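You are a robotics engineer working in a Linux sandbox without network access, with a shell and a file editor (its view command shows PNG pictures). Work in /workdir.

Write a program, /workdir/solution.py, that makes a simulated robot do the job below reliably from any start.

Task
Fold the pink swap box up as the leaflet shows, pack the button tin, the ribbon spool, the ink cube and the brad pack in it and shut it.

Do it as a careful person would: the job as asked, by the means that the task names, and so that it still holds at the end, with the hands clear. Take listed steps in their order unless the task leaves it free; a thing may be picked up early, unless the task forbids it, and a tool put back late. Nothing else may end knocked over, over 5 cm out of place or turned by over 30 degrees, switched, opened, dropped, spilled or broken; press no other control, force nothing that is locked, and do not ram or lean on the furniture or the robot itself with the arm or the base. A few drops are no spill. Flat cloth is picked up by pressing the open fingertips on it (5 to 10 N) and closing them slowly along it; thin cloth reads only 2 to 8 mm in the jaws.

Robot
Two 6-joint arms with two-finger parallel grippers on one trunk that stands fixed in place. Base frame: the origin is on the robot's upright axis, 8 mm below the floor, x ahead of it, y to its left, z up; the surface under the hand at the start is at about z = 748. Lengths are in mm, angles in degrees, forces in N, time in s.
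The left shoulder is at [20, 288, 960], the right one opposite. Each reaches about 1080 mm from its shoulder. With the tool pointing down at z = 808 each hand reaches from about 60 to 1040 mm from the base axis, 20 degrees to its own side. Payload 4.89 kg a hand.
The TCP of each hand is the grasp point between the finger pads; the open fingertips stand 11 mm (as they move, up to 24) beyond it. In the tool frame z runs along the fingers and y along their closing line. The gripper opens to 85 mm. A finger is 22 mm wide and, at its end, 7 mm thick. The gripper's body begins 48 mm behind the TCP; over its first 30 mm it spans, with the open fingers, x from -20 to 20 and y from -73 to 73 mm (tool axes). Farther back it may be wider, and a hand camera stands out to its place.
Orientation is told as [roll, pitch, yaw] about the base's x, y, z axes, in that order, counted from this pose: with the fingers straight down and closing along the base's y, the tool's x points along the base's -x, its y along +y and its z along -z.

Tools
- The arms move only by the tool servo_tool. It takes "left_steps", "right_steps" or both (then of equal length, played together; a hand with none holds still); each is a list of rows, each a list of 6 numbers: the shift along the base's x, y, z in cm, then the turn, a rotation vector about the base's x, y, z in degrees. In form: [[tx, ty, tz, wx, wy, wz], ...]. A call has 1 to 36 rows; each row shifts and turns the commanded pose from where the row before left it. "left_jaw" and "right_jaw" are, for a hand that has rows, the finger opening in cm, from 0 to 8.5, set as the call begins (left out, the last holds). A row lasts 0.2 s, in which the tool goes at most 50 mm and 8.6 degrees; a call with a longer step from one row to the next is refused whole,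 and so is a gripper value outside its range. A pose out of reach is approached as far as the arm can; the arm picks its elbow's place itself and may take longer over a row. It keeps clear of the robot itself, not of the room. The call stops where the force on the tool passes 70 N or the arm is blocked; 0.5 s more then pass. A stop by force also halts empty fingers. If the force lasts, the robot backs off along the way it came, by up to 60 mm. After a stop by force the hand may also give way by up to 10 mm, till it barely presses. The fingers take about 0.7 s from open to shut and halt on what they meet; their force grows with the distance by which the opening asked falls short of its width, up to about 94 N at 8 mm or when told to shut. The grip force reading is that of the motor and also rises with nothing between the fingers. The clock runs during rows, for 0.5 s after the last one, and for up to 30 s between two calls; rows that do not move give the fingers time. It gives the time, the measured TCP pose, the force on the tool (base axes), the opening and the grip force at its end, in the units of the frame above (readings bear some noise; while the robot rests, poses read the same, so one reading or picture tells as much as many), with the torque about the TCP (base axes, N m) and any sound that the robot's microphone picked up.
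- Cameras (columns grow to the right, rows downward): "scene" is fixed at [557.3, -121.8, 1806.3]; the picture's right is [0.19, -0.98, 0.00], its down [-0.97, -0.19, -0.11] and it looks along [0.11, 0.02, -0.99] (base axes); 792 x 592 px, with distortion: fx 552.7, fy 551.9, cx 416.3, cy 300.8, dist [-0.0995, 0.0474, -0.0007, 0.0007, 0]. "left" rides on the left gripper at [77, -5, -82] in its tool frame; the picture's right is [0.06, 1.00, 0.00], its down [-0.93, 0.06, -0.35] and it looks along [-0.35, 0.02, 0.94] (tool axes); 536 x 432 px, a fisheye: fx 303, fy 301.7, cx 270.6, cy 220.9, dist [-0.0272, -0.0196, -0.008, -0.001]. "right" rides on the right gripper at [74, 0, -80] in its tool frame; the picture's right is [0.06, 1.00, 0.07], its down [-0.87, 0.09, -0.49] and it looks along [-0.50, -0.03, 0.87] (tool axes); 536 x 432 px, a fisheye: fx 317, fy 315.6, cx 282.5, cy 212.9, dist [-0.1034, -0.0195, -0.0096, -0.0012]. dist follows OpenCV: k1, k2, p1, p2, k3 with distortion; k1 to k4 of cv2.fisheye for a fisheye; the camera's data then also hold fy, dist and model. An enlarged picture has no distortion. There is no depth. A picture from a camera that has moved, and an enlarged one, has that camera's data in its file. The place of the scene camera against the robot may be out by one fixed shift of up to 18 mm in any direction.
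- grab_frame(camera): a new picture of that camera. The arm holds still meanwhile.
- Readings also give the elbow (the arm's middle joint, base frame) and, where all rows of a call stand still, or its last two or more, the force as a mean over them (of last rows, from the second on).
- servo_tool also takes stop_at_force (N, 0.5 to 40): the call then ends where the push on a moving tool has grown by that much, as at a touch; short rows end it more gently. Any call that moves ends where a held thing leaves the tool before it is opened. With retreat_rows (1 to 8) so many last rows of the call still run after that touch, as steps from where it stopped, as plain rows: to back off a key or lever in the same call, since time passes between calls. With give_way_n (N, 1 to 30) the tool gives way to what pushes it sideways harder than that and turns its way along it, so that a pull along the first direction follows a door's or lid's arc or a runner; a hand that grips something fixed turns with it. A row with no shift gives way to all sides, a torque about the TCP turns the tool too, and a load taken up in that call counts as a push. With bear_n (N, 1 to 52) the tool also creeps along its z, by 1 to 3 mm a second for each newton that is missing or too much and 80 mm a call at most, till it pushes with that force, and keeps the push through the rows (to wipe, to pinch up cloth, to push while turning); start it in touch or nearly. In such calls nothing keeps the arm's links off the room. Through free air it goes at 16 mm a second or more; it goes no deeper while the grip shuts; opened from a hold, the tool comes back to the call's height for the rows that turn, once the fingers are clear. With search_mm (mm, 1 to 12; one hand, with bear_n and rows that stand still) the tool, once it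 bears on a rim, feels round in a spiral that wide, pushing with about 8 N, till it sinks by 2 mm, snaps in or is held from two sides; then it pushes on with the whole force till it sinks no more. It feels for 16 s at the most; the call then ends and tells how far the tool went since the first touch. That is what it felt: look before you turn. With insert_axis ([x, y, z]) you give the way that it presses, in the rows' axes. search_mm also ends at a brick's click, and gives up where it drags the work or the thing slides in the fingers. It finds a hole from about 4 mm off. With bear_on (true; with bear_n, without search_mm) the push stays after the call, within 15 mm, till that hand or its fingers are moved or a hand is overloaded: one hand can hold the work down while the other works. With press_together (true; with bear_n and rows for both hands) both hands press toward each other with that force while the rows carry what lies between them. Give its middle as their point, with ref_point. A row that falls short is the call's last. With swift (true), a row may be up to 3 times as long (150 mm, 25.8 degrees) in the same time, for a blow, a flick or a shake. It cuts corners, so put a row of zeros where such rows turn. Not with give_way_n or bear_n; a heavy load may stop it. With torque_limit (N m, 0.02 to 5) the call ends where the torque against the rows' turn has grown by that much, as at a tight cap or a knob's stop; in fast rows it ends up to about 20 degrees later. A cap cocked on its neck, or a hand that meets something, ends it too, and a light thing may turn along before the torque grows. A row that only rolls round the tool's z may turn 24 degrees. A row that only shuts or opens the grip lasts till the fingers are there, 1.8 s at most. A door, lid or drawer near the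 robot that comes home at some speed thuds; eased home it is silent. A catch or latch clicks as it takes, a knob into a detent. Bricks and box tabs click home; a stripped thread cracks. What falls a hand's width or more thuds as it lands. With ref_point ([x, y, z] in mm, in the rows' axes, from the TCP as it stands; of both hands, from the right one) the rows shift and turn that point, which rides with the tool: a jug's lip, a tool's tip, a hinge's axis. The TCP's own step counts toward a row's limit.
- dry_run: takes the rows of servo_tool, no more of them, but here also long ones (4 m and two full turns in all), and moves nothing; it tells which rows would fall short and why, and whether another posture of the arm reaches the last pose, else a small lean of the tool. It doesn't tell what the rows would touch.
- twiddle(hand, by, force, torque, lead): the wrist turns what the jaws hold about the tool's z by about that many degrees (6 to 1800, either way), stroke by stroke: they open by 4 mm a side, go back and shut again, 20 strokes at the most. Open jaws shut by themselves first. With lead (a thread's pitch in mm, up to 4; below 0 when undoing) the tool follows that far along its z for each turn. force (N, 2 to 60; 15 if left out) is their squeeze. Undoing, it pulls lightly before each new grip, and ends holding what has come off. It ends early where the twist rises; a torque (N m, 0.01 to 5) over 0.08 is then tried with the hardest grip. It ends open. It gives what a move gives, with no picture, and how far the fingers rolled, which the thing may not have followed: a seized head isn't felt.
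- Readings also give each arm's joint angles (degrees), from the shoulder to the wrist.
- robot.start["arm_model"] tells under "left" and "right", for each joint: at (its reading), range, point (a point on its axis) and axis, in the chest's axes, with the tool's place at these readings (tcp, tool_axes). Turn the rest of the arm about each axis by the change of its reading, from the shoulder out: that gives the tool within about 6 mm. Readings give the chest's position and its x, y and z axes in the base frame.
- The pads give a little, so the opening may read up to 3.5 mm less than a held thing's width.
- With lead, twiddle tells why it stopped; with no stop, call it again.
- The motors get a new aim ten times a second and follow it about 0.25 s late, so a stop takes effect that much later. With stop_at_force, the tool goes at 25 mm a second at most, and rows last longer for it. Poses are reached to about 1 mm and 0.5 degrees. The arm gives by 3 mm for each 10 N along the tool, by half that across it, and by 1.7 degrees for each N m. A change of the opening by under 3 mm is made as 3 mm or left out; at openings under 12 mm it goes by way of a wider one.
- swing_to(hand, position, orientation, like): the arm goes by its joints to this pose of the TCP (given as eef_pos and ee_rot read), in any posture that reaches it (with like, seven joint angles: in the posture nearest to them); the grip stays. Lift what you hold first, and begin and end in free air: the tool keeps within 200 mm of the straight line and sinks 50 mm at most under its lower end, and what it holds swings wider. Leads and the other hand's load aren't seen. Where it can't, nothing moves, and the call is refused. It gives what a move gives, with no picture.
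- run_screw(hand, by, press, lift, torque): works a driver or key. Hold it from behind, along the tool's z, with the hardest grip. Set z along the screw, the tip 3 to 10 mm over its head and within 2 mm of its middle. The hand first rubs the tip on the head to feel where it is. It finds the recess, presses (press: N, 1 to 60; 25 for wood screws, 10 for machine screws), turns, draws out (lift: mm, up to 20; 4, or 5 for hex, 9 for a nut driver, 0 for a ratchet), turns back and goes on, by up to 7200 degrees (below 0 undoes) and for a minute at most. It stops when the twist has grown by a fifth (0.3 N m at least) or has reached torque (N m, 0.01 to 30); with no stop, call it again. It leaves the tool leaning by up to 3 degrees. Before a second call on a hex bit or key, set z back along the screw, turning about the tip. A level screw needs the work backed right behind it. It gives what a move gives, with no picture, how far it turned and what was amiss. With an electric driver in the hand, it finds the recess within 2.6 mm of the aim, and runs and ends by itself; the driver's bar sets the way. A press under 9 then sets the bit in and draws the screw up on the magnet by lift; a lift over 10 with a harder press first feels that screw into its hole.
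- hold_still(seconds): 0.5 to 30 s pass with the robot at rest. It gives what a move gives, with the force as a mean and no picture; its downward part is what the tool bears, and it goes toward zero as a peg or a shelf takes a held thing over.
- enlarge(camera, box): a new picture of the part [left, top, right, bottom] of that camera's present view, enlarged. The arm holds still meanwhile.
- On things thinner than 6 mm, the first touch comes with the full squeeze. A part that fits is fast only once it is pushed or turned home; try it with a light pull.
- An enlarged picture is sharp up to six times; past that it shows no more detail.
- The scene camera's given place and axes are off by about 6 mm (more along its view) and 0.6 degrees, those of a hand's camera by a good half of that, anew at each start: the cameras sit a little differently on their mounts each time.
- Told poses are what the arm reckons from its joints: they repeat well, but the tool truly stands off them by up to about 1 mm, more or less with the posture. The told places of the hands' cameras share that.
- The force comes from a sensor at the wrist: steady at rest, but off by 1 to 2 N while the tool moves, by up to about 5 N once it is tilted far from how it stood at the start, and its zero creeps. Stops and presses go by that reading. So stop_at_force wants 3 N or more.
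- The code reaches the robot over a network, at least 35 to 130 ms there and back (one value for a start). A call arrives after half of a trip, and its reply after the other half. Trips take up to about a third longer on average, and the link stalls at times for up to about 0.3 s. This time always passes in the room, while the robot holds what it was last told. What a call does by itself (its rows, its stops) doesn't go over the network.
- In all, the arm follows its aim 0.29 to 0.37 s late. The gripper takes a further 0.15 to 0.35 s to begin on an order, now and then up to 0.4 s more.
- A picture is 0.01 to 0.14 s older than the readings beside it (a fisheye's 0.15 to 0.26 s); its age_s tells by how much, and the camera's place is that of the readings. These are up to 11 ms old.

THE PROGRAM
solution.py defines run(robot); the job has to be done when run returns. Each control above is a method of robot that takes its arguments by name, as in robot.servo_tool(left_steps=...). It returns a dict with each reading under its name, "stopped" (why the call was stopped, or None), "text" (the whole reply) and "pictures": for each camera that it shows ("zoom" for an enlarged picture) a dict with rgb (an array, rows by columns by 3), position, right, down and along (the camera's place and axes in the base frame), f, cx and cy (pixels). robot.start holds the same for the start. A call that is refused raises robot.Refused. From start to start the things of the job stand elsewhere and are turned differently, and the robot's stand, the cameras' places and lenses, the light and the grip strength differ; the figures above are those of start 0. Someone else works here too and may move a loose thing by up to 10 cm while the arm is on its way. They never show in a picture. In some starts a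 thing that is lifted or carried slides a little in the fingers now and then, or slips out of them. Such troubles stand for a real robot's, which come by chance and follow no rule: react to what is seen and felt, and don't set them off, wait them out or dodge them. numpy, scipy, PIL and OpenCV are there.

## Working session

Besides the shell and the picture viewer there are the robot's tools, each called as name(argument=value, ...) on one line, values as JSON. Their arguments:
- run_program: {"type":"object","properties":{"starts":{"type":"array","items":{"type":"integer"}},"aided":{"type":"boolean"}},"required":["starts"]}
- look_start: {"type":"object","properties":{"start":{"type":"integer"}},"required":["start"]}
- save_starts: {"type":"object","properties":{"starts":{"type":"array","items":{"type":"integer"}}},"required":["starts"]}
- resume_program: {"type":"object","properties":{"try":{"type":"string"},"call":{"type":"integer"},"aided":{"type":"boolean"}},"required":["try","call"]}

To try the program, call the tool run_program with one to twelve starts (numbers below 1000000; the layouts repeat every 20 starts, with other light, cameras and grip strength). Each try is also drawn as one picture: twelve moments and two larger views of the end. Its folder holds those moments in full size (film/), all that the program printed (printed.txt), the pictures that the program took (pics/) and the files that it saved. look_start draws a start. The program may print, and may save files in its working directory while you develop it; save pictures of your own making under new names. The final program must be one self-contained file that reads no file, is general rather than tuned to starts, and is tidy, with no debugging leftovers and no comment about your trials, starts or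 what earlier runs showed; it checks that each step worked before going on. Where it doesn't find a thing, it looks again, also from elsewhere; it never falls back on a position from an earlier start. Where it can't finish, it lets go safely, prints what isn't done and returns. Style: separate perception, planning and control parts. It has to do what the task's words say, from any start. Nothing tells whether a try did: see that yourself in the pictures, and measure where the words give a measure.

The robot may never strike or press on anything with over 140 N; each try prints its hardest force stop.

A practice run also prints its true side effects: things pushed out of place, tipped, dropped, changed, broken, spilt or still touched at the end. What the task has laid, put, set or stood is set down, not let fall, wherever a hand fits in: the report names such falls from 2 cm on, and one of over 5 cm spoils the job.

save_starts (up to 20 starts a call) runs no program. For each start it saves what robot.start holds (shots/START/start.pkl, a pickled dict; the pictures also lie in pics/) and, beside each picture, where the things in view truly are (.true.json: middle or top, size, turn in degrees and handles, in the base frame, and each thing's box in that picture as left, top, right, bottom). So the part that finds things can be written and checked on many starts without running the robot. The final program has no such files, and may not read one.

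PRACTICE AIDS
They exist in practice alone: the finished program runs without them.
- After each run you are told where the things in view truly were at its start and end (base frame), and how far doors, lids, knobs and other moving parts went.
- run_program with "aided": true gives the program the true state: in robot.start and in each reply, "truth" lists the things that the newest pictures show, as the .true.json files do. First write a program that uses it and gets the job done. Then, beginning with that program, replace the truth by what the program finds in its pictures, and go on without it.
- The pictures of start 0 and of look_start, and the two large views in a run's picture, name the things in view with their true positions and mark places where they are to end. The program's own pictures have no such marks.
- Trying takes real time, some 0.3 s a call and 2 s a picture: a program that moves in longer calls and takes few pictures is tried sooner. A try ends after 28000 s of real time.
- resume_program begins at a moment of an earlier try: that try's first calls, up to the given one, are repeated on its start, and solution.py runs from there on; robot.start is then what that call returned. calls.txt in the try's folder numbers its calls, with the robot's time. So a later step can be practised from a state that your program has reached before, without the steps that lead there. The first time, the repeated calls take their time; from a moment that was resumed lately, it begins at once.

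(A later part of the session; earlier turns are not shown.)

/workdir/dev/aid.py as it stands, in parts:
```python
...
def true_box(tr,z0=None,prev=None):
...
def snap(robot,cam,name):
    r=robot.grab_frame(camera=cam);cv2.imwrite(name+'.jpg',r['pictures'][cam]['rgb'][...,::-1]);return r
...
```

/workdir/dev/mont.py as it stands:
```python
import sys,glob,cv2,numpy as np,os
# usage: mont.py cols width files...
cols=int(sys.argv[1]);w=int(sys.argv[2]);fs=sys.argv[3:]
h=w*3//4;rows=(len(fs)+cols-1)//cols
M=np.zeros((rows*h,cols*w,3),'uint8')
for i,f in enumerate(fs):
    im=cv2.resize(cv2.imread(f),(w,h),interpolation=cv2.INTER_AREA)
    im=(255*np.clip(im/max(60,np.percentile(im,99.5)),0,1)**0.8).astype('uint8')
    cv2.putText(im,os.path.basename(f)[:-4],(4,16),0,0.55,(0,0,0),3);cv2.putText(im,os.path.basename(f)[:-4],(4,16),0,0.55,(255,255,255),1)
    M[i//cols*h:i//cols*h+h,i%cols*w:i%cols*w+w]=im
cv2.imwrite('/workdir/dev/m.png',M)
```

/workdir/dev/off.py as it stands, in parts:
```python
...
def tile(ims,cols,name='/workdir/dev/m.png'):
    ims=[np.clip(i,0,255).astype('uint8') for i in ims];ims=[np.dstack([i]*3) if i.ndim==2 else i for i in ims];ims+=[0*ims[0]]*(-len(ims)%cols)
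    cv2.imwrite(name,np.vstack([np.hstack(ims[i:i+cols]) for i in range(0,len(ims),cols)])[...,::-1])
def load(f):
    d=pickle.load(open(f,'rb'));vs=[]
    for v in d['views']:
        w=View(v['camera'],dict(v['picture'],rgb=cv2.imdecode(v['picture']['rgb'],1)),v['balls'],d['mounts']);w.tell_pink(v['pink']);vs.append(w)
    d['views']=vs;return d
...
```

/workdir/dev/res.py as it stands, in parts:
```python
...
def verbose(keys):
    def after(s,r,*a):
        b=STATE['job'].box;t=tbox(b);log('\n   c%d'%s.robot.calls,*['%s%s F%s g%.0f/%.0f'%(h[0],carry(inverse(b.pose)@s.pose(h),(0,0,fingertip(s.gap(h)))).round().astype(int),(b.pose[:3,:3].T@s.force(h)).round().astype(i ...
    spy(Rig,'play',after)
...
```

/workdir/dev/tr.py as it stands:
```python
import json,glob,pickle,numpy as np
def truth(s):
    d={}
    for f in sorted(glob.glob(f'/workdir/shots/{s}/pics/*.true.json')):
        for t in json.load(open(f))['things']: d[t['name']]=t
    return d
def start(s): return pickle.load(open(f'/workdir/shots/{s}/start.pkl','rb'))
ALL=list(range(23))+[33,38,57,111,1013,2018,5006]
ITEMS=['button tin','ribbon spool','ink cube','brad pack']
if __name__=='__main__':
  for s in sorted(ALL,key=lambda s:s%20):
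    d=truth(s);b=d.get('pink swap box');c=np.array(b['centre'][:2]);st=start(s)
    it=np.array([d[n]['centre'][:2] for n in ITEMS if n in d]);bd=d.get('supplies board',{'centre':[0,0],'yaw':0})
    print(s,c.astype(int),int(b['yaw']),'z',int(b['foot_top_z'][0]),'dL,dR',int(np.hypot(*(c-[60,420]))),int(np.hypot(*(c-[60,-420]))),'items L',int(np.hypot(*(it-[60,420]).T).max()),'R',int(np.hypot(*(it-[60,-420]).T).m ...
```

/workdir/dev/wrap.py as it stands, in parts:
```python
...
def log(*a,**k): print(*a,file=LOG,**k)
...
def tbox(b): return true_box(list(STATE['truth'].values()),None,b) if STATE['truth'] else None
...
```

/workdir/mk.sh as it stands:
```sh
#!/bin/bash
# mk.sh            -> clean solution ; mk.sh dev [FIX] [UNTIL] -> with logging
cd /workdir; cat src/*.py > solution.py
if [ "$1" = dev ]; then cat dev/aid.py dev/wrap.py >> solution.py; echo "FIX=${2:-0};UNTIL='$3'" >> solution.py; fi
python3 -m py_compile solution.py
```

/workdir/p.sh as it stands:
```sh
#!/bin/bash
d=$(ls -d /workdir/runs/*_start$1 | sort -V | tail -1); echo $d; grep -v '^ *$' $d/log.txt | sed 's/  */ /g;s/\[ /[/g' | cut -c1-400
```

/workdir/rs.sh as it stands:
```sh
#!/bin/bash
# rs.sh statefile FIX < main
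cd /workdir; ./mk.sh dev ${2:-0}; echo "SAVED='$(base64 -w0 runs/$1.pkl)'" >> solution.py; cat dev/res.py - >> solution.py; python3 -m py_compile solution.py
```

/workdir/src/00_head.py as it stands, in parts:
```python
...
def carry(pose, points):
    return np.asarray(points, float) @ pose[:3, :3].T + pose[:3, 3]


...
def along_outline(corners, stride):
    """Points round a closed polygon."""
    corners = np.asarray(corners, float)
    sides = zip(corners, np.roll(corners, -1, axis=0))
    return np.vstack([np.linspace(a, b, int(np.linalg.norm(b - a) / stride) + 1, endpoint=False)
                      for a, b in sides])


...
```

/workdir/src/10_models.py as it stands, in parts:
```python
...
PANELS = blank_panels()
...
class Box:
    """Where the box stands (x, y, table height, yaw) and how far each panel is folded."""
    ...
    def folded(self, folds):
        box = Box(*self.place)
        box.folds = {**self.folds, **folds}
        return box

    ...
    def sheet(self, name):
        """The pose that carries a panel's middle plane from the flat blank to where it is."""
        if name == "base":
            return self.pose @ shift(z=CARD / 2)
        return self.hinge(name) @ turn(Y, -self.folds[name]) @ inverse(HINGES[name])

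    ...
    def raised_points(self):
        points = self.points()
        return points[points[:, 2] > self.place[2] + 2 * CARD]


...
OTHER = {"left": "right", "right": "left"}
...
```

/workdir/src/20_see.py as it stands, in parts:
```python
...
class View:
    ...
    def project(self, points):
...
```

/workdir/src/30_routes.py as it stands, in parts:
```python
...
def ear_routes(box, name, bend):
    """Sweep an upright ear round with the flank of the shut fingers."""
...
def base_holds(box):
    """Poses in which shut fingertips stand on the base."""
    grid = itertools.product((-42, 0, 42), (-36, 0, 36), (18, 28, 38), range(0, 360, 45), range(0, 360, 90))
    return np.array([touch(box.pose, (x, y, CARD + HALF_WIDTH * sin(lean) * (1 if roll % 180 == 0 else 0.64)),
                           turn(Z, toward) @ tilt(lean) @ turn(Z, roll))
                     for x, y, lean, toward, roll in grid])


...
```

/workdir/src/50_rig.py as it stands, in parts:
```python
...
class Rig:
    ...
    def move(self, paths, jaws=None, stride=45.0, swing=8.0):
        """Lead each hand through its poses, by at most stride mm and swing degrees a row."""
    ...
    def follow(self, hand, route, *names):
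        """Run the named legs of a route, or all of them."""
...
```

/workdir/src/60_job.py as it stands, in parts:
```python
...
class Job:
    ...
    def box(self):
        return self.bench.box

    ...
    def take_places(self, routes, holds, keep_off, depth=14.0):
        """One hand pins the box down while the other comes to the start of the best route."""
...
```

```bash
cd /workdir && cat dev/aid.py dev/wrap.py dev/res.py dev/off.py dev/ed.py dev/x_tuck.py dev/mock2.py
```

```text
import time,pickle
np.set_printoptions(precision=1,suppress=True,linewidth=200)
TN={'lid flap':'flap','left lid wing':'left wing','right lid wing':'right wing'}
SHORT={n:''.join(w[0] for w in n.split()) for n in PANELS}
PIV={'back wall':(0,81.5),'front wall':(0,-81.5),'left side':(-91.5,0),'right side':(91.5,0)}
def true_box(tr,z0=None,prev=None):
    A=[];B=[];folds={};y0=None
    for x in tr:
        n=x['name'][14:]
        if x['name']=='pink swap box':A.append((0,0));B.append(x['centre'][:2]);zz=x['foot_top_z'][0];y0=x['yaw'];tl=x['tilt']
        elif n in PIV:A.append(PIV[n]);B.append(x['pivot'][:2])
        if 'moves' in x: folds[TN.get(n,n)]=x['now']
    if y0 is None:
        b=prev.folded(folds);b.seen=folds;b.tilt=-1;return b
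    A=np.array(A,float)@[1,1j];B=np.array(B,float)@[1,1j]
    a=np.angle(np.sum((B-B.mean())*np.conj(A-A.mean()))+3300*np.exp(1j*np.radians(y0)));c=B.mean()-A.mean()*np.exp(1j*a)
    b=Box(c.real,c.imag,zz if z0 is None else z0,np.degrees(a))
    if prev: b.folds.update(prev.folds)
    b.folds.update(folds);b.seen=folds;b.tilt=tl
    return b
def show(b,keys=None):
    return '%s t%g '%(b.place,getattr(b,'tilt',0))+' '.join('%s=%.0f'%(SHORT[n],v) for n,v in b.folds.items() if n in getattr(b,'seen',b.folds) and (keys is None or SHORT[n] in keys.split()))
def zoom(robot,P,half,name):
    c=robot.start.setdefault('pictures',{}).get('scene')
    if c is None: c=robot.start['pictures']['scene']=robot.grab_frame(camera='scene')['pictures']['scene']
    d=np.array(P)-c['position'];z=d@c['along'];u=c['f']*(d@c['right'])/z+c['cx'];v=c['f']*(d@c['down'])/z+c['cy'];k=half*c['f']/z
    r=robot.enlarge(camera='scene',box=[int(max(0,u-k*4/3)),int(max(0,v-k)),int(min(792,u+k*4/3)),int(min(592,v+k))])
    cv2.imwrite(name+'.jpg',r['pictures']['zoom']['rgb'][...,::-1]);return r
def snap(robot,cam,name):
    r=robot.grab_frame(camera=cam);cv2.imwrite(name+'.jpg',r['pictures'][cam]['rgb'][...,::-1]);return r
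def patch_start(robot):
    rg=[[-170,170],[-95,112],[0,0],[2,164],[-66,273],[-170,170],[-175,175]]
    robot.start.setdefault('arm_model',{'left':{'point':[[60,420,0]],'range':rg},'right':{'point':[[60,-420,0]],'range':rg}})

LOG=open('log.txt','w',buffering=1);_run=run;STATE={'truth':{},'n':0}
def log(*a,**k): print(*a,file=LOG,**k)
def dump(kind,views,**k):
    STATE['n']+=1
    vs=[dict(camera=v.camera,picture=dict(v.picture,rgb=cv2.imencode('.png',v.picture['rgb'])[1]),balls=v.balls,pink=v.pink) for v in views]
    pickle.dump(dict(views=vs,mounts={c:m.copy() for c,m in views[0].mounts.items()},truth=dict(STATE['truth']),**k),open('%03d_%s.pkl'%(STATE['n'],kind),'wb'))
class Spy:
    def __init__(s,r): s.r=r;s.start=r.start;s.Refused=r.Refused;s.calls=0
    def __getattr__(s,n):
        def f(**a):
            r=getattr(s.r,n)(**a);s.calls+=1
            if n in('servo_tool','hold_still'): STATE['truth']={}
            STATE['truth'].update({t['name']:t for t in r.get('truth',[])})
            if r.get('stopped') and not 'stop_at_force' in a or 'out of reach' in r['text']: log('\n  STOP@%d'%s.calls,r['stopped'],[l for l in r['text'].splitlines() if 'reach' in l])
            return r
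        return f
def fshow(b,t=None):
    return ' '.join('%s=%.0f'%(SHORT[n],v)+('(%+.0f)'%(v-t.seen[n]) if t and n in t.seen and abs(v-t.seen[n])>1.5 else '') for n,v in b.folds.items() if abs(v)>1.5 or t and abs(t.seen.get(n,0))>1.5)
def tbox(b): return true_box(list(STATE['truth'].values()),None,b) if STATE['truth'] else None
_track=track_box
def track_box(box,views,scans=()):
    dump('look',views,place=box.place,folds=box.folds,scans=scans);f=_track(box,views,scans);t=tbox(box)
    log('\n  L%d'%STATE['n'],f and (f.place if not t else np.r_[(f.place-t.place)[:3],wrap(f.place[3]-t.place[3])]),f and '%.2f'%agreement(f,views),f and fshow(f,t))
    if FIX and t and (not f or max([abs(f.folds[n]-v) for n,v in t.seen.items() if n not in FRONT[1:]]+[0])>4):
        log('  FIX');f=(f or t).folded(t.seen)
    return f
_find=find_item
def find_item(view,name,centre,half):
    dump('item',[view],name=name,centre=centre,half=half);i=_find(view,name,centre,half);t=STATE['truth'].get(name)
    log(' I%d'%STATE['n'],name[:3],i and (np.r_[(i.place-t['centre'])[:2],(i.yaw-t['yaw']+45)%90-45][:3-SUPPLIES[name].round] if t else i.place[:2]),end='');return i
def spy(cls,name,after):
    f=getattr(cls,name)
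    def g(s,*a,**k):
        try: r=f(s,*a,**k)
        except Blocked as e: after(s,'!',*a);raise
        after(s,r,*a);return r
    setattr(cls,name,g)
spy(Rig,'feel',lambda s,r,h,way,un,p:log(' feel %.1fmm %.1fN'%(r@way if not isinstance(r,str) else 0,(un-s.force(h))@way),end=''))
spy(Rig,'press',lambda s,r,h,p,d:log(' press %s %.0fN'%(h[0],s.force(h)[2]),end=''))
spy(Rig,'lower',lambda s,r,h,p,f:log(' lower',r,'%.1fmm'%(s.pose(h)-p)[2,3],end=''))
spy(Rig,'holding',lambda s,r,h:log(' g%.1f/%.0fN'%(s.gap(h),s.now[h+'_grasp_force']),end=''))
spy(Bench,'glance',lambda s,r,h:log(' glance',r if isinstance(r,str) else (r@s.box.pose-s.box.pose)[:2,3],end=''))
spy(Job,'drag',lambda s,r,m:log(' drag',m[:2],r if isinstance(r,str) else '%.1f'%r,end=''))
spy(Planner,'spin',lambda s,r,b,h,p,m,_:log(' spin',r,m[:2],end=''))
def _follow(s,r,h,route,*n):
    t=tbox(STATE['job'].box);log(' %s:%s'%(h[0],'+'.join(n)),(STATE['job'].box.pose[:3,:3].T@s.force(h)).round().astype(int),show(t,'bw l f lw rw').split(']')[1] if t and n else '',s.heard[STATE.get('h',0):].replace('heard',''),end='');STATE['h']=len(s.heard)
spy(Rig,'follow',_follow)
def _wait(s,r,t):
    b=STATE['job'].box;t=tbox(b);log(' dwell',*['%.0fN'%np.linalg.norm(s.force(h)) for h in HANDS],*['%s=%.0f'%(SHORT[n],v) for n,v in (t.seen if t else {}).items() if abs(v-b.folds[n])>3],end='')
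spy(Rig,'wait',_wait)
_attempt=Job.attempt
def attempt(s,step):
    STATE['job']=s
    def st(k):
        nm=getattr(step,'func',step).__name__;log('\n#',nm,*getattr(step,'args',()),k or '','t=%.0f c%d'%(s.rig.now['t'],s.rig.robot.calls),s.rig.heard[STATE.get('h',0):],end='');STATE['h']=len(s.rig.heard)
        if not k:
            e=s.bench.eyes;pickle.dump(dict(place=s.box.place,folds=s.box.folds,leaflet=s.bench.leaflet,items=[tuple(i) for i in s.bench.items.values()],mounts=e.mounts,pinks=e.pinks,first={c:dict(v.picture,rgb=v.picture['rgb'].shape) for c,v in e.first.items()},poses=e.first_poses,outlines=s.planner.outlines,ground=s.planner.ground,step=STATE.setdefault('step',0)),open('state_%d.pkl'%s.rig.robot.calls,'wb'));STATE['step']+=1
        if nm==UNTIL: raise Trouble('enough')
        try: return step(k)
        except Blocked as e: log(' BLOCKED',e);raise
    return _attempt(s,st)
Job.attempt=attempt
def run(robot):
    t=time.time()
    try: _run(Spy(robot))
    except Exception:
        import traceback;print(traceback.format_exc()[-900:])
    log('\nreal',time.time()-t)
import base64
def resume(robot):
    S=pickle.loads(base64.b64decode(SAVED));patch_start(robot)
    robot.start['pictures']={c:dict(p,rgb=np.zeros(p['rgb'],'uint8')) for c,p in S['first'].items()}
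    job=STATE['job']=Job(Spy(robot));b=job.bench;e=b.eyes;STATE['step']=S['step']
    e.mounts.update(S['mounts']);e.pinks=S['pinks'];e.first_poses=S['poses'];b.box=Box(*S['place']).folded(S['folds']);b.leaflet=S['leaflet'];b.items={i[0]:Item(*i) for i in S['items']}
    b.board=S['outlines'][-1][0];job.planner.furnish(b.box,b.leaflet,b.board);job.planner.ground=S['ground'];job.unsure=[]
    job.todo=list(job.steps())[S['step']:];return job
def verbose(keys):
    def after(s,r,*a):
        b=STATE['job'].box;t=tbox(b);log('\n   c%d'%s.robot.calls,*['%s%s F%s g%.0f/%.0f'%(h[0],carry(inverse(b.pose)@s.pose(h),(0,0,fingertip(s.gap(h)))).round().astype(int),(b.pose[:3,:3].T@s.force(h)).round().astype(int),s.gap(h),s.now[h+'_grasp_force']) for h in a[0]],t and show(t,keys).split(']')[1],s.heard,end='')
    spy(Rig,'play',after)
def run(robot):
    try: main(resume(robot))
    except Exception:
        import traceback;log(traceback.format_exc()[-700:])
import sys,glob,os;sys.path.insert(0,'/workdir/dev')
for f in sorted(glob.glob('/workdir/src/*.py'))+['/workdir/dev/aid.py']: exec(compile(open(f).read(),f,'exec'))
import tr
class Fake:
    def __init__(s,st): s.start=st
def start_views(n):
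    st=tr.start(n);rig=Rig(Fake(st));m={c:np.zeros(6) for c in st['pictures']}
    return [View(c,p,rig.balls(),m) for c,p in st['pictures'].items()],true_box(list(tr.truth(n).values())),rig
def tile(ims,cols,name='/workdir/dev/m.png'):
    ims=[np.clip(i,0,255).astype('uint8') for i in ims];ims=[np.dstack([i]*3) if i.ndim==2 else i for i in ims];ims+=[0*ims[0]]*(-len(ims)%cols)
    cv2.imwrite(name,np.vstack([np.hstack(ims[i:i+cols]) for i in range(0,len(ims),cols)])[...,::-1])
def load(f):
    d=pickle.load(open(f,'rb'));vs=[]
    for v in d['views']:
        w=View(v['camera'],dict(v['picture'],rgb=cv2.imdecode(v['picture']['rgb'],1)),v['balls'],d['mounts']);w.tell_pink(v['pink']);vs.append(w)
    d['views']=vs;return d
def state(f,n):
    S=pickle.load(open('/workdir/runs/'+f+'.pkl','rb'));job=Job(Fake(tr.start(n)));b=job.bench
    b.box=Box(*S['place']).folded(S['folds']);b.leaflet=S['leaflet'];b.items={i[0]:Item(*i) for i in S['items']};b.board=S['outlines'][-1][0]
    job.planner.furnish(b.box,b.leaflet,b.board);job.planner.ground=S['ground'];return job
def edit(f,*pairs):
    import glob
    f,=glob.glob('/workdir/src/'+f+'*') if '/' not in f else [f]
    s=open(f).read()
    for p in pairs:
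        if len(p)==2:
            assert s.count(p[0])==1,(s.count(p[0]),p[0]);s=s.replace(*p)
        else:
            assert s.count(p[0])==1,(s.count(p[0]),p[0]);i=s.index(p[0]);j=s.index(p[1],i) if p[1] else len(s);s=s[:i]+p[2]+s[j:]
    open(f,'w').write(s)
def main(job):
    verbose('fw wt iw');rig=job.rig
    keep=np.vstack([job.box.folded(dict(zip(FRONT,(90,90,f)))).raised_points() for f in (0,45)]+[job.box.raised_points()])
    st=job.take_places(front_tuck_routes(job.box),base_holds(job.box),keep);h=st.worker
    rig.follow(h,st.route);job.release(st)
exec(open('/workdir/dev/off.py').read())
class Mock:
    class Refused(Exception): pass
    def __init__(s,n):
        s.start=tr.start(n);s.r=dict(s.start,text='',stopped=None);s.rig=Rig(s);s.calls=0;s.log={};s.pics=0
    def bad(s,k,v,lim):
        if v<lim and os.environ.get('V'):
            import traceback;print('  ',k,round(v),[f.name for f in traceback.extract_stack()][2:-3],[(s.rig.aims[h][:3,3]-s.job.box.place[:3]).round() for h in HANDS],s.job.box.place.round())
        if v<lim: s.log[k]=min(s.log.get(k,99),round(v))
    def servo_tool(s,swift=False,**a):
        k=3 if swift else 1;P={h:[s.rig.aims[h]] for h in HANDS};s.calls+=1
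        for h in HANDS:
            rows=a.get(h+'_steps')
            if not rows: continue
            assert len(rows)<=36;n=len(rows);P[h]=[]
            for r in rows:
                assert np.linalg.norm(r[:3])<=5*k and np.linalg.norm(r[3:])<=8.6*k,r
                for _ in range(k):
                    p=turn(r[3:],1/k)@s.rig.aims[h];p[:3,3]=s.rig.aims[h][:3,3]+np.array(r[:3])*10/k;s.rig.aims[h]=p;P[h].append(p)
            s.bad('ease',float(s.rig.arms[h].ease(P[h])),-2)
            s.r[h+'_eef_pos']=p[:3,3];s.r[h+'_ee_rot']=Rotation.from_matrix((p@DOWN)[:3,:3]).as_euler('xyz',degrees=True)
            if h+'_jaw' in a: assert 0<=a[h+'_jaw']<=8.5;s.r[h+'_opening']=a[h+'_jaw']*10
        (c,r),(d,q)=B=[s.rig.arms[h].balls(P[h],s.r[h+'_opening']) for h in HANDS]
        s.bad('arms'+'T'*swift,(np.linalg.norm(c[:,:,None]-d[:,None],axis=-1)-r[:,None]-q).min(),5)
        for h,(c,r) in zip(HANDS,B):
            s.bad('obst',(s.job.planner.obstacles.query(c)[0]-r).min(),3)
            if swift and len(P[h])>1: s.bad('cardT',(cKDTree(s.job.box.points()).query(c)[0]-r).min(),8)
        s.r['t']+=n*.2+.7;return dict(s.r)
    def hold_still(s,seconds): s.r['t']+=seconds;return dict(s.r)
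def go(n):
    m=Mock(n);job=m.job=Job(m);b=job.bench;T=tr.truth(n);b.find_blank();first=b.eyes.first['scene'];out=[]
    def grab(*a): m.pics+=1;return first
    b.eyes.grab=grab;G=globals();G['track_box']=lambda box,*a:box;b.glance=lambda h:np.eye(4)
    def survey():
        b.park();b.leaflet=find_leaflet(first,b.box)
        for k in SUPPLIES: b.items[k]=Item(k,np.array([*T[k]['centre'][:2],b.table+6]),T[k]['yaw'])
        return first
    def cal():
        h=job.planner.nearest(b.box.place);b.look()
        for y in (-85,85): b.go({h:job.planner.overhead(h,b.box.place,y),OTHER[h]:job.planner.home(OTHER[h],b.box.place,330)})
    b.survey=survey;b.calibrate=cal
    def spot(k,v,c,half): b.items[k]=b.items[k]._replace(place=np.array([*c[:2],b.table+6]));return b.items[k]
    b.spot=spot;R=job.rig;R.feel=lambda *a:np.zeros(3);R.holding=lambda h:True;R.gap=lambda h:max(2.9,m.r[h+'_opening'])
    R.press=lambda h,p,d:R.move({h:[p]})
    for nm in ('take_places','drag','spin'):
        def w(f,nm):
            def g(*a):
                y=job.box.place[3];r=f(*a);out.append('%s%.0f'%(r.worker[0],r.score) if nm=='take_places' else 'D%s'%(a[0]@job.box.pose[:3,:2]).round().astype(int) if nm=='drag' else 'S%.0f'%(job.box.place[3]-y));return r
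            return g
        setattr(job,nm,w(getattr(job,nm),nm))
    f=job.planner.fetch
    def fetch(*a): r=f(*a);out.append('F%s%.0f'%((r.worker or '-')[0],r.score));return r
    job.planner.fetch=fetch;t=time.time()
    for i,(name,step) in enumerate(job.steps()):
        try: step(0)
        except Blocked as e: out.append('BLOCKED(%s %s)'%(name,e));break
        if m.log: out.append('!%d%s'%(i,m.log));m.log={}
    print(n,' '.join(out[1:]).replace("'",''),'| t=%.0f calls=%d pics=%d cpu=%.0f'%(m.r['t'],m.calls,m.pics,time.time()-t),flush=True)
for n in sys.argv[1:]: go(int(n))
```

```bash
cd /workdir && ./p.sh 13 | cut -c1-260; ls runs/040_start13
```

```text
/workdir/runs/040_start13
# get_ready t=0 c0 I1 bra [1.5 -0. -0. ] I2 ink [1.2 -0.6 -0.8] I3 rib [0.4 0.2] I4 but [0.4 1.8]
 L5 [-1.7 0.8 -2.3 -0.1] 0.94 
 press l 25N drag [0. 0.] 749.4
 L6 [-2.1 -0.2 -0.7 -0.1] 0.86 
# raise_side left side t=21 c18 glance [-0.9 0.4] press r 32N feel -2.1mm 1.7N feel -1.2mm 5.5N dwell 10N 31N ls=158 lfe=-70 lbe=-70 l: [-1 1 0] 
 L7 [-0.2 1. -0.7 0.3] 0.94 ls=93 lfe=-39 lbe=-39
# raise_side right side t=59 c39 glance [-0.4 -1. ] press l 36N feel 0.0mm 3.8N feel -1.4mm 6.1N dwell 35N 10N rs=159 rfe=-72 rbe=-72 r: [1 1 -1] 
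 L8 [0.1 0.7 -0.7 0.2] 0.93 ls=92 rs=93 lfe=-39 rfe=-40 lbe=-39 rbe=-39
# fold_ear left front ear t=95 c58 glance [-0.9 0.8] press l 35N dwell 37N 24N lfe=40 fw=-5 wt=4 ls=99 r: [0 0 -2] 
 L9 [0.2 0.8 -0.7 0.4] 0.93 ls=92 rs=93 lfe=9 rfe=-40 lbe=-39 rbe=-39
# fold_ear left front ear 1 t=120 c71 glance [-0.4 0.1] press r 25N dwell 1N 26N lfe=146 ls=88 l: [0 0 -1] 
 L10 [-0. 1. -0.7 0.3] 0.93 ls=87 rs=93 lfe=87(+2) rfe=-40 lbe=-39 rbe=-39
# fold_ear left back ear t=143 c84 glance [-0.2 -1.1] press r 27N dwell 1N 27N lbe=150 l: [-1 1 -1] 
 L11 [0.3 0.8 -0.6 0.3] 0.93 ls=87 rs=93 lfe=87(+2) rfe=-40 lbe=88 rbe=-39
# fold_ear right front ear t=168 c97 glance [-2.3 -1. ] press l 41N dwell 40N 0N rfe=144 rs=88 r: [1 1 -1] 
 L12 [0.6 0.8 -0.6 0.2] 0.92 ls=87 rs=88 lfe=87(+2) rfe=86(+2) lbe=88 rbe=-39
# fold_ear right back ear t=195 c110 glance [-0.5 -0.3] press l 33N dwell 33N 1N rbe=146 rs=85 r: [0 0 -1] 
 L13 [0.5 0.7 -0.7 0.2] 0.93 ls=87 rs=84 lfe=87(+2) rfe=85(+2) lbe=88 rbe=86
# square_side left side t=221 c123 glance [-0.4 0.3] press r 30N dwell 10N 31N ls=92 l: [-1 0 -1] 
 L14 [0.3 0.6 -0.6 0. ] 0.94 ls=92 rs=84 lfe=87(+2) rfe=85(+2) lbe=88 rbe=86
# square_side right side t=238 c136 glance [-1.4 -0.2] press l 33N dwell 36N 10N rs=92 r: [1 0 -1] 
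 L15 [0.4 1. -0.7 0.3] 0.90 ls=92 rs=93 lfe=87(+3) rfe=86(+2) lbe=88 rbe=85
# raise_front t=257 c149 glance [-0.7 -0.9] press l 34N feel 0.0mm 4.0N feel -0.6mm 9.6N dwell 30N 4N iw=11 wt=75 fw=90 rfe=90 ls=89 rs=89 r: [0 0 -1] 
 L16 [0.4 1. -0.7 0.2] 0.96 fw=51 wt=33(-7) iw=9(+8) ls=89 rs=89 lfe=87 rfe=87 lbe=89 rbe=86
# lock_front t=289 c167 glance [-0.8 -0.1] press r 32N dwell 24N 29N wt=88 iw=91 fw=90 rfe=90 l: [0 0 -1] : click, click
 L17 [1.1 1.2 -0.7 0.2] 0.96 fw=89 wt=78(-10) iw=93(+2) ls=90 rs=90 lfe=86(-4) rfe=85(-4) lbe=89(+2) rbe=86
# raise_back t=327 c190 press l 21N drag [-45. 0.] 749.2
 L18 [0.9 1.1 -0.7 0.2] 0.96 fw=89 wt=84(-4) iw=88(-4) ls=90 rs=90 lfe=86(-4) rfe=86(-4) lbe=89 rbe=86
 glance [-0.6 -1.4] press r 23N feel 0.0mm 3.1N feel -2.0mm 6.4N dwell 2N 24N bw=68 iw=91 wt=88 l=32 l: [0 1 -1] 
 L19 [1.3 1.1 -0.7 -0.1] 0.95 fw=89 wt=79(-9) iw=85(-6) bw=25 l=14 f=3 ls=90 rs=90 lfe=86(-4) rfe=85(-5) lbe=90(+2) rbe=87 lw=3
# shape_lid t=367 c215 glance [-0.4 -0.3] press r 29N l: [0 3 4] spin -135 [45. 0.] l: [0 1 0] dwell 3N 3N f=0 lw=156 l=28 bw=62 lfe=90 wt=88 r: [2 0 -1] 
 L20 [-0.3 -0.5 -0.7 0.4] 0.77 fw=87 wt=85(-3) iw=81 bw=79(+15) l=10(-16) f=3(+3) ls=92(+2) rs=92(+2) lfe=77 rfe=77 lbe=83(-5) rbe=84(-4) lw=101(+10)
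 spin 45 [0. 0.] l: [0 0 -1] dwell 3N 2N rw=146 l=26 rbe=88 lw=91 bw=63 lbe=88 rfe=90 wt=88 r: [-1 2 0] 
 L21 [0.4 1.2 -0.7 -0.2] 0.85 fw=87 wt=78(-10) iw=79 bw=75(+12) l=10(-16) f=3(+3) ls=90 rs=90 lfe=77 rfe=78 lbe=84(-4) rbe=83(-5) lw=105(+14) rw=61(-24)
 spin 0 [0. 0.] l: [0 -1 0] dwell 3N 3N f=0 rw=159 l=26 lw=91 rbe=88 bw=64 lbe=88 rfe=90 wt=88 r: [-1 2 0] 
 L22 [0.4 0.7 -0.7 -0.2] 0.86 fw=87 wt=66(-22) iw=76 bw=76(+12) l=10(-16) f=3(+3) ls=90 rs=90 lfe=77 rfe=79 lbe=84(-4) rbe=82(-6) lw=109(+18) rw=81(-13)
 spin 0 [0. 0.] l: [-1 0 -1] dwell 2N 1N f=0 rw=162 l=26 lw=91 rbe=88 bw=64 lbe=88 wt=88 rfe=90 r: [-1 2 1] 
 L23 [0.7 0.9 -0.7 -0.3] 0.86 fw=87 wt=64(-24) iw=76 bw=76(+12) l=10(-16) f=3(+3) ls=90 rs=90 lfe=77 rfe=81 lbe=84(-4) rbe=83(-5) lw=113(+22) rw=83(-14)
 spin -165 [0. 0.] l: [-1 0 0] 
 L24 [0.6 2.2 -0.7 0.1] 0.73 fw=88 wt=63(-25) iw=76 bw=76(+12) l=10(-16) f=3(+3) ls=89 rs=91 lfe=80 rfe=84 lbe=90(+2) rbe=88 lw=113(+22) rw=103(+6)
 press r 23N dwell 3N 23N f=121 bw=11 rw=97 lw=91 iw=91 rfe=90 l: [1 1 -1] 
 L25 [1.7 1.1 -0.7 0.3] 0.78 fw=89 wt=57(-31) iw=77 bw=97(+74) l=82(+69) f=83(+15) ls=89 rs=91 lfe=84(-6) rfe=84 lbe=88 rbe=86 lw=112(+21) rw=141(+44)
# pack button tin t=514 c281 I26 but [0.4 2.8] lower False -0.1mm g47.2/0N g44.4/0N g42.8/4N g42.4/18N g42.4/17N lower True 4.7mm I27 but [-0.3 0.3]
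# pack ribbon spool t=543 c297 I28 rib [0.4 1.2] lower False 0.4mm g43.2/0N g42.4/18N g42.4/18N lower True 5.2mm I29 rib [0.6 1.4]
# pack ink cube t=568 c311 I30 ink [-1.3 2.6 -1.6] lower False 0.2mm g36.4/0N g33.1/0N g31.9/18N g31.9/18N lower True 4.4mm I31 ink [1.4 3.6 1. ]
# pack brad pack t=594 c326 I32 bra [2.2 -0.9 -0. ] lower False -0.8mm g36.0/0N g32.9/2N g32.4/12N g32.4/12N lower True 8.0mm I33 bra [0.4 -0.3 -0.4]
# shut t=620 c341 
 L34 [1.9 1.6 -0.7 0.1] 0.79 fw=89 wt=54(-34) iw=76 bw=99(+76) l=80(+67) f=86(+19) ls=90 rs=91 lfe=84(-5) rfe=84 lbe=88 rbe=86 lw=112(+21) rw=156(+59)
 glance [-0.1 -1.5] press r 5N l:near+swing [1 0 1] t0 bw=23 r:near+bend [0 1 0] t0 bw=23 r:away [0 0 -1] t0 bw=23 l:down [1 1 0] t0 bw=23 r:press [0 0 0] t0 bw=23 l:leave [1 -1 -1] t0 l=12 f=67 rw=97 r:leave [0 1 0] t0 bw=23 l=12 f=67 lw=91 rw=97 
 L35 [1.3 1.2 -0.7 0.2] 0.77 fw=89 wt=54(-34) iw=76 bw=98(+75) l=81(+68) f=102(+35) ls=90 rs=91 lfe=84(-5) rfe=86 lbe=88 rbe=87 lw=112(+21) rw=165(+68)
real 1162.8198039531708
001_item.pkl
002_item.pkl
003_item.pkl
004_item.pkl
005_look.pkl
006_look.pkl
007_look.pkl
008_look.pkl
009_look.pkl
010_look.pkl
011_look.pkl
012_look.pkl
013_look.pkl
014_look.pkl
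015_look.pkl
016_look.pkl
017_look.pkl
018_look.pkl
019_look.pkl
020_look.pkl
021_look.pkl
022_look.pkl
023_look.pkl
024_look.pkl
025_look.pkl
026_item.pkl
027_item.pkl
028_item.pkl
029_item.pkl
030_item.pkl
031_item.pkl
032_item.pkl
033_item.pkl
034_look.pkl
035_look.pkl
calls.txt
film
film.png
log.txt
pics
printed.txt
solution.py
state_0.pkl
state_110.pkl
state_123.pkl
state_136.pkl
state_149.pkl
state_167.pkl
state_18.pkl
state_190.pkl
state_215.pkl
state_281.pkl
state_297.pkl
state_311.pkl
state_326.pkl
state_341.pkl
state_39.pkl
state_58.pkl
state_84.pkl
state_97.pkl
```

```bash
cd /workdir && cat > dev/v.py <<'E'
exec(open('/workdir/dev/off.py').read())
def draw(v,b,col=(0,255,0),im=None,names=PANELS):
    im=v.picture['rgb'].copy() if im is None else im
    for n in names:
        P=carry(b.sheet(n),np.pad(along_outline(PANELS[n].outline,10),((0,0),(0,1))))
        cv2.polylines(im,[np.clip(v.project(P),-3000,3000).astype(np.int32)],True,col,1)
    return im
def getl(f):
    d=load('/workdir/runs/'+f+'_look.pkl');b=Box(*d['place']).folded(d['folds'])
    t=true_box(list(d['truth'].values()),None,b) if d['truth'] else None
    return d,b,t
def fit(im,w=480,h=390):
    s=min(w/im.shape[1],h/im.shape[0]);im=cv2.resize(im,None,fx=s,fy=s,interpolation=cv2.INTER_AREA);o=np.zeros((h,w,3),'uint8');o[:min(h,im.shape[0]),:min(w,im.shape[1])]=im[:h,:w];return o
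E
python3 - <<'E'
exec(open('/workdir/dev/v.py').read())
ims=[]
for k in ('021','025'):
    d,b,t=getl('040_start13/'+k)
    for v in d['views']: ims.append(fit(v.picture['rgb']))
    if k=='021': ims.append(fit(np.dstack([d['views'][1].pinkness*255]*3).astype('uint8')))
tile(ims,3)
E
```

```text
(no output)
```

View /workdir/dev/m.png

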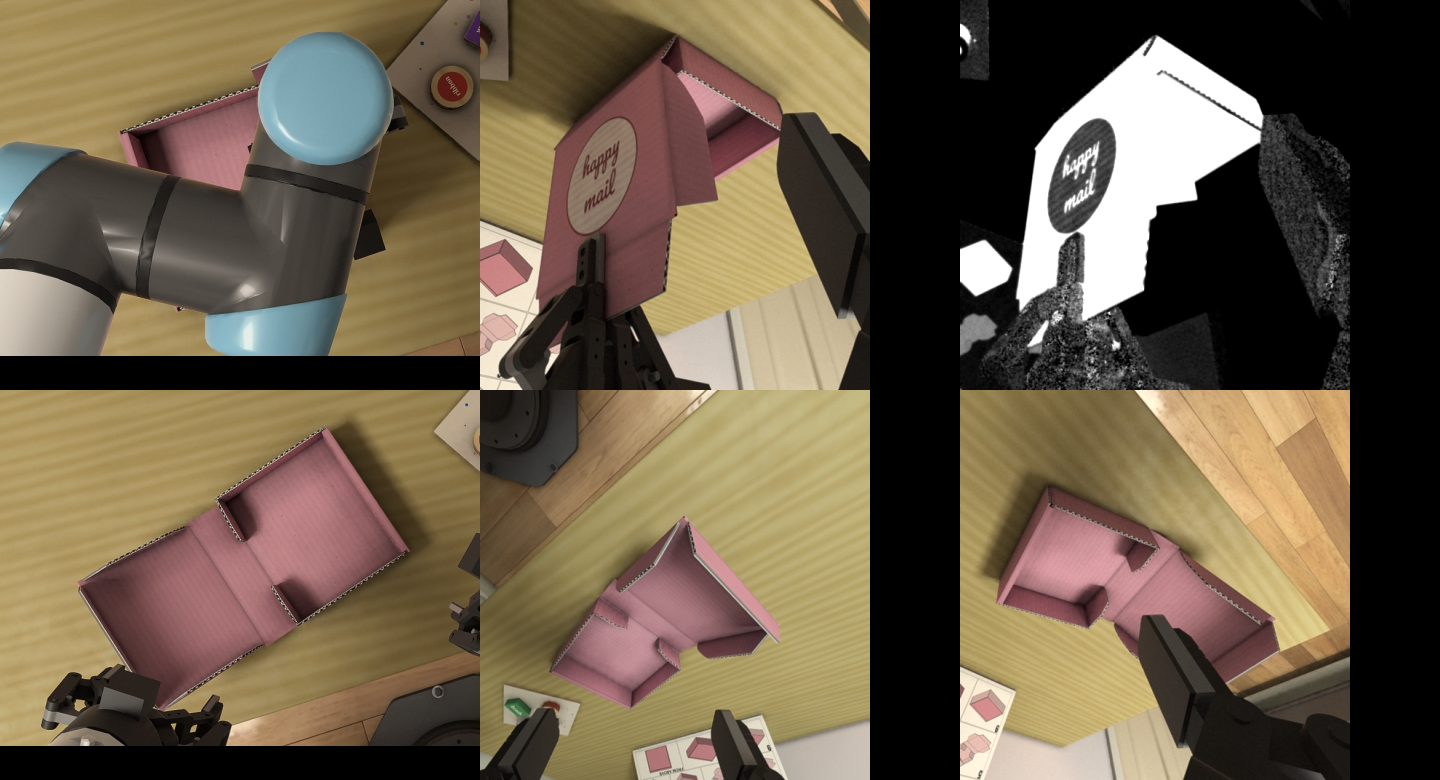

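```bash
cd /workdir && python3 - <<'E'
import pickle,numpy as np
np.set_printoptions(precision=1,suppress=True)
for r,ks in (('040_start13',(8,9,10,11)),('040_start9',(10,11,12,13))):
  for k in ks:
    try: d=pickle.load(open('runs/%s/%03d_look.pkl'%(r,k),'rb'));print(r,k,d['place'])
    except Exception as e: print(e)
E
./rs.sh 040_start13/state_58 <<'E'
def main(job):
    verbose('fw wt ls lfe');rig=job.rig;ear='left front ear'
    keep=np.vstack([job.box.folded({ear:f}).raised_points() for f in (90,120,150)]+[job.box.raised_points()])
    st=job.take_places(ear_routes(job.box,ear,150),base_holds(job.box),keep);h=st.worker
    rig.follow(h,st.route,'near');o=OTHER[h]
    for i,p in enumerate(st.route['bend'].poses[:9]):
        rig.move({h:[p]});t=tbox(job.box);log(t.place-job.box.place,end='')
        if i in(4,6,8): snap(rig.robot,o,'o%d'%i);snap(rig.robot,h,'w%d'%i)
E
```

```text
040_start13 8 [488.4 154.3 749.3 279.4]
040_start13 9 [489.7 155.1 749.3 279.2]
040_start13 10 [537.1 138.1 749.3 278.5]
040_start13 11 [537.9 138.6 749.3 278.5]
040_start9 10 [543.5  91.9 744.9 289.6]
040_start9 11 [544.3  92.  744.9 289.6]
040_start9 12 [549.   91.1 744.9 290.5]
040_start9 13 [549.3  91.2 745.  290.5]
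```

resume_program(try="040_start13", call=58, aided=true)

```text
start 13: the program ran to its end; ended at 115 s after 20 calls; force stops 0; side effects: swap is still touched; swap left front ear is still touched; picture: runs/041_start13/film.png
truly, at the start (base frame, mm): pink swap box middle [486.0, 154.0, 751.0], turned -81.0 degrees; button tin middle [634.0, -194.0, 765.0], turned 137.0 degrees; pink swap box inside top [488.0, 154.0, 753.0], turned -81.0 degrees; ribbon spool middle [616.0, -89.0, 766.0], turned 23.0 degrees; ink cube middle [666.0, -134.0, 765.0], turned 141.0 degrees; brad pack middle [576.0, -155.0, 765.0], turned -14.0 degrees; supplies board middle [628.0, -142.0, 753.0], turned 38.0 degrees; pink swap box lid middle [692.0, 186.0, 751.0], turned to 0.0 degrees (shut 90.0, open 0.0); pink swap box back wall middle [592.0, 170.0, 751.0], turned to -0.0 degrees (shut 90.0, open 0.0); pink swap box left lid wing middle [679.0, 292.0, 751.0], turned to 0.0 degrees (shut 90.0, open 0.0); pink swap box left back ear middle [573.0, 285.0, 751.0], turned to 0.0 degrees (shut 90.0, open 0.0); pink swap box right lid wing middle [712.0, 82.0, 751.0], turned to 0.0 degrees (shut 90.0, open 0.0); pink swap box lid flap middle [788.0, 201.0, 751.0], turned to 0.0 degrees (shut 90.0, open 0.0); pink swap box right back ear middle [609.0, 55.0, 751.0], turned to 0.0 degrees (shut 90.0, open 0.0); pink swap box left side middle [468.0, 269.0, 751.0], turned to 0.0 degrees (shut 90.0, open 0.0); pink swap box right side middle [504.0, 39.0, 751.0], turned to 0.0 degrees (shut 90.0, open 0.0)
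truly, at the end (base frame, mm): pink swap box middle [500.0, 149.0, 755.0], turned -79.0 degrees; button tin middle [634.0, -194.0, 765.0], turned 137.0 degrees; pink swap box inside top [501.0, 150.0, 756.0], turned -79.0 degrees; ribbon spool middle [616.0, -89.0, 766.0], turned 23.0 degrees; ink cube middle [666.0, -134.0, 765.0], turned 141.0 degrees; brad pack middle [576.0, -155.0, 765.0], turned -14.0 degrees; pink swap box left front ear middle [388.0, 196.0, 778.0], turned to 38.1 degrees (shut 90.0, open 0.0); pink swap box right side middle [518.0, 61.0, 780.0], turned to 92.8 degrees (shut 90.0, open 0.0); pink swap box back wall middle [604.0, 170.0, 751.0], turned to 2.5 degrees (shut 90.0, open 0.0); pink swap box front wall middle [395.0, 129.0, 755.0], turned to -10.6 degrees (shut 90.0, open 0.0); pink swap box wall top middle [368.0, 124.0, 751.0], turned to 7.9 degrees (shut 90.0, open 0.0); pink swap box right back ear middle [619.0, 62.0, 776.0], turned to -39.5 degrees (shut 90.0, open 0.0); pink swap box inner wall middle [340.0, 118.0, 751.0], turned to 0.4 degrees (shut 90.0, open 0.0); pink swap box left side middle [484.0, 233.0, 779.0], turned to 105.2 degrees (shut 90.0, open 0.0); pink swap box left back ear middle [580.0, 268.0, 779.0], turned to -38.1 degrees (shut 90.0, open 0.0); pink swap box right front ear middle [423.0, 23.0, 785.0], turned to -39.5 degrees (shut 90.0, open 0.0)
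truly, parts that move: pink swap box lid turns from 90 (shut) to 0 (open) degrees: 0 at the start, -0.1 to 0 on the way, -0 at the end; pink swap box back wall turns from 90 (shut) to 0 (open) degrees: -0 at the start, -0 to 2.5 on the way, 2.5 at the end; pink swap box left lid wing turns from 90 (shut) to 0 (open) degrees: 0 at the start, 0 to 0 on the way, 0 at the end; pink swap box left back ear turns from 90 (shut) to 0 (open) degrees: 0 at the start, -69.9 to 0 on the way, -38.1 at the end; pink swap box right lid wing turns from 90 (shut) to 0 (open) degrees: 0 at the start, 0 to 0 on the way, 0 at the end; pink swap box lid flap turns from 90 (shut) to 0 (open) degrees: 0 at the start, 0 to 0 on the way, 0 at the end; pink swap box right back ear turns from 90 (shut) to 0 (open) degrees: 0 at the start, -72 to 0 on the way, -39.5 at the end; pink swap box left side turns from 90 (shut) to 0 (open) degrees: 0 at the start, 0 to 158.2 on the way, 105.2 at the end
```

```bash
cd /workdir && ./p.sh 13 && cd runs/041_start13 && python3 ../../dev/mont.py 3 480 o4.jpg o6.jpg o8.jpg w4.jpg w6.jpg w8.jpg
```

```text
/workdir/runs/041_start13
 c1 l[43 97 101] F[-2 0 0] g0/28 r[-136 -84 98] F[1 0 0] g0/27 t0 fw=0 wt=-0 ls=92 lfe=-38 glance [-1. 1.]
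 c4 l[41 36 5] F[-5 -5 35] g0/28 t0 fw=0 ls=92 lfe=-38 press l 35N
 c5 r[-137 -86 18] F[0 0 0] g0/28 t0 fw=0 wt=-0 ls=92 lfe=-38 r:near [0 0 0] t0 bw=0 l=-0 
 c6 r[-135 -97 17] F[1 1 0] g0/28 t0 fw=0 wt=-0 ls=92 lfe=-38 [0.3 -0.9 0.7 -360.3]
 c7 r[-130 -107 17] F[0 1 0] g0/27 t0 fw=0 wt=-0 ls=92 lfe=-29 [0.5 -0.9 0.7 -360.2]
 c8 r[-123 -116 16] F[-1 0 0] g0/28 t0 fw=0 wt=-0 ls=92 lfe=-17 [0.7 -0.9 0.7 -360.1]
 c9 r[-113 -122 15] F[0 1 0] g0/28 t0 fw=0 wt=-0 ls=92 lfe=-2 [0.7 -0.9 0.7 -360.1]
 c10 r[-101 -126 15] F[0 1 0] g0/28 t0 fw=0 wt=-0 ls=93 lfe=11 [0.7 -0.9 0.7 -360.1]
 c13 r[-89 -127 14] F[-1 -1 -2] g0/28 t0 fw=0 wt=-0 ls=94 lfe=25 [0.7 -0.9 0.7 -360.1]
 c14 r[-78 -124 15] F[-8 -6 1] g0/27 t1 fw=-5 wt=4 ls=104 lfe=26 [1.9 -2.1 0.7 -359.4]
 c17 r[-69 -121 16] F[-12 -13 6] g0/28 t2 fw=-8 wt=6 ls=105 lfe=31 [5.3 -4.1 0.7 -358.5]
 c18 r[-62 -114 17] F[-15 -25 12] g0/27 t2 fw=-11 wt=8 ls=105 lfe=38 [10.1 -5.9 0.7 -358.2]
```

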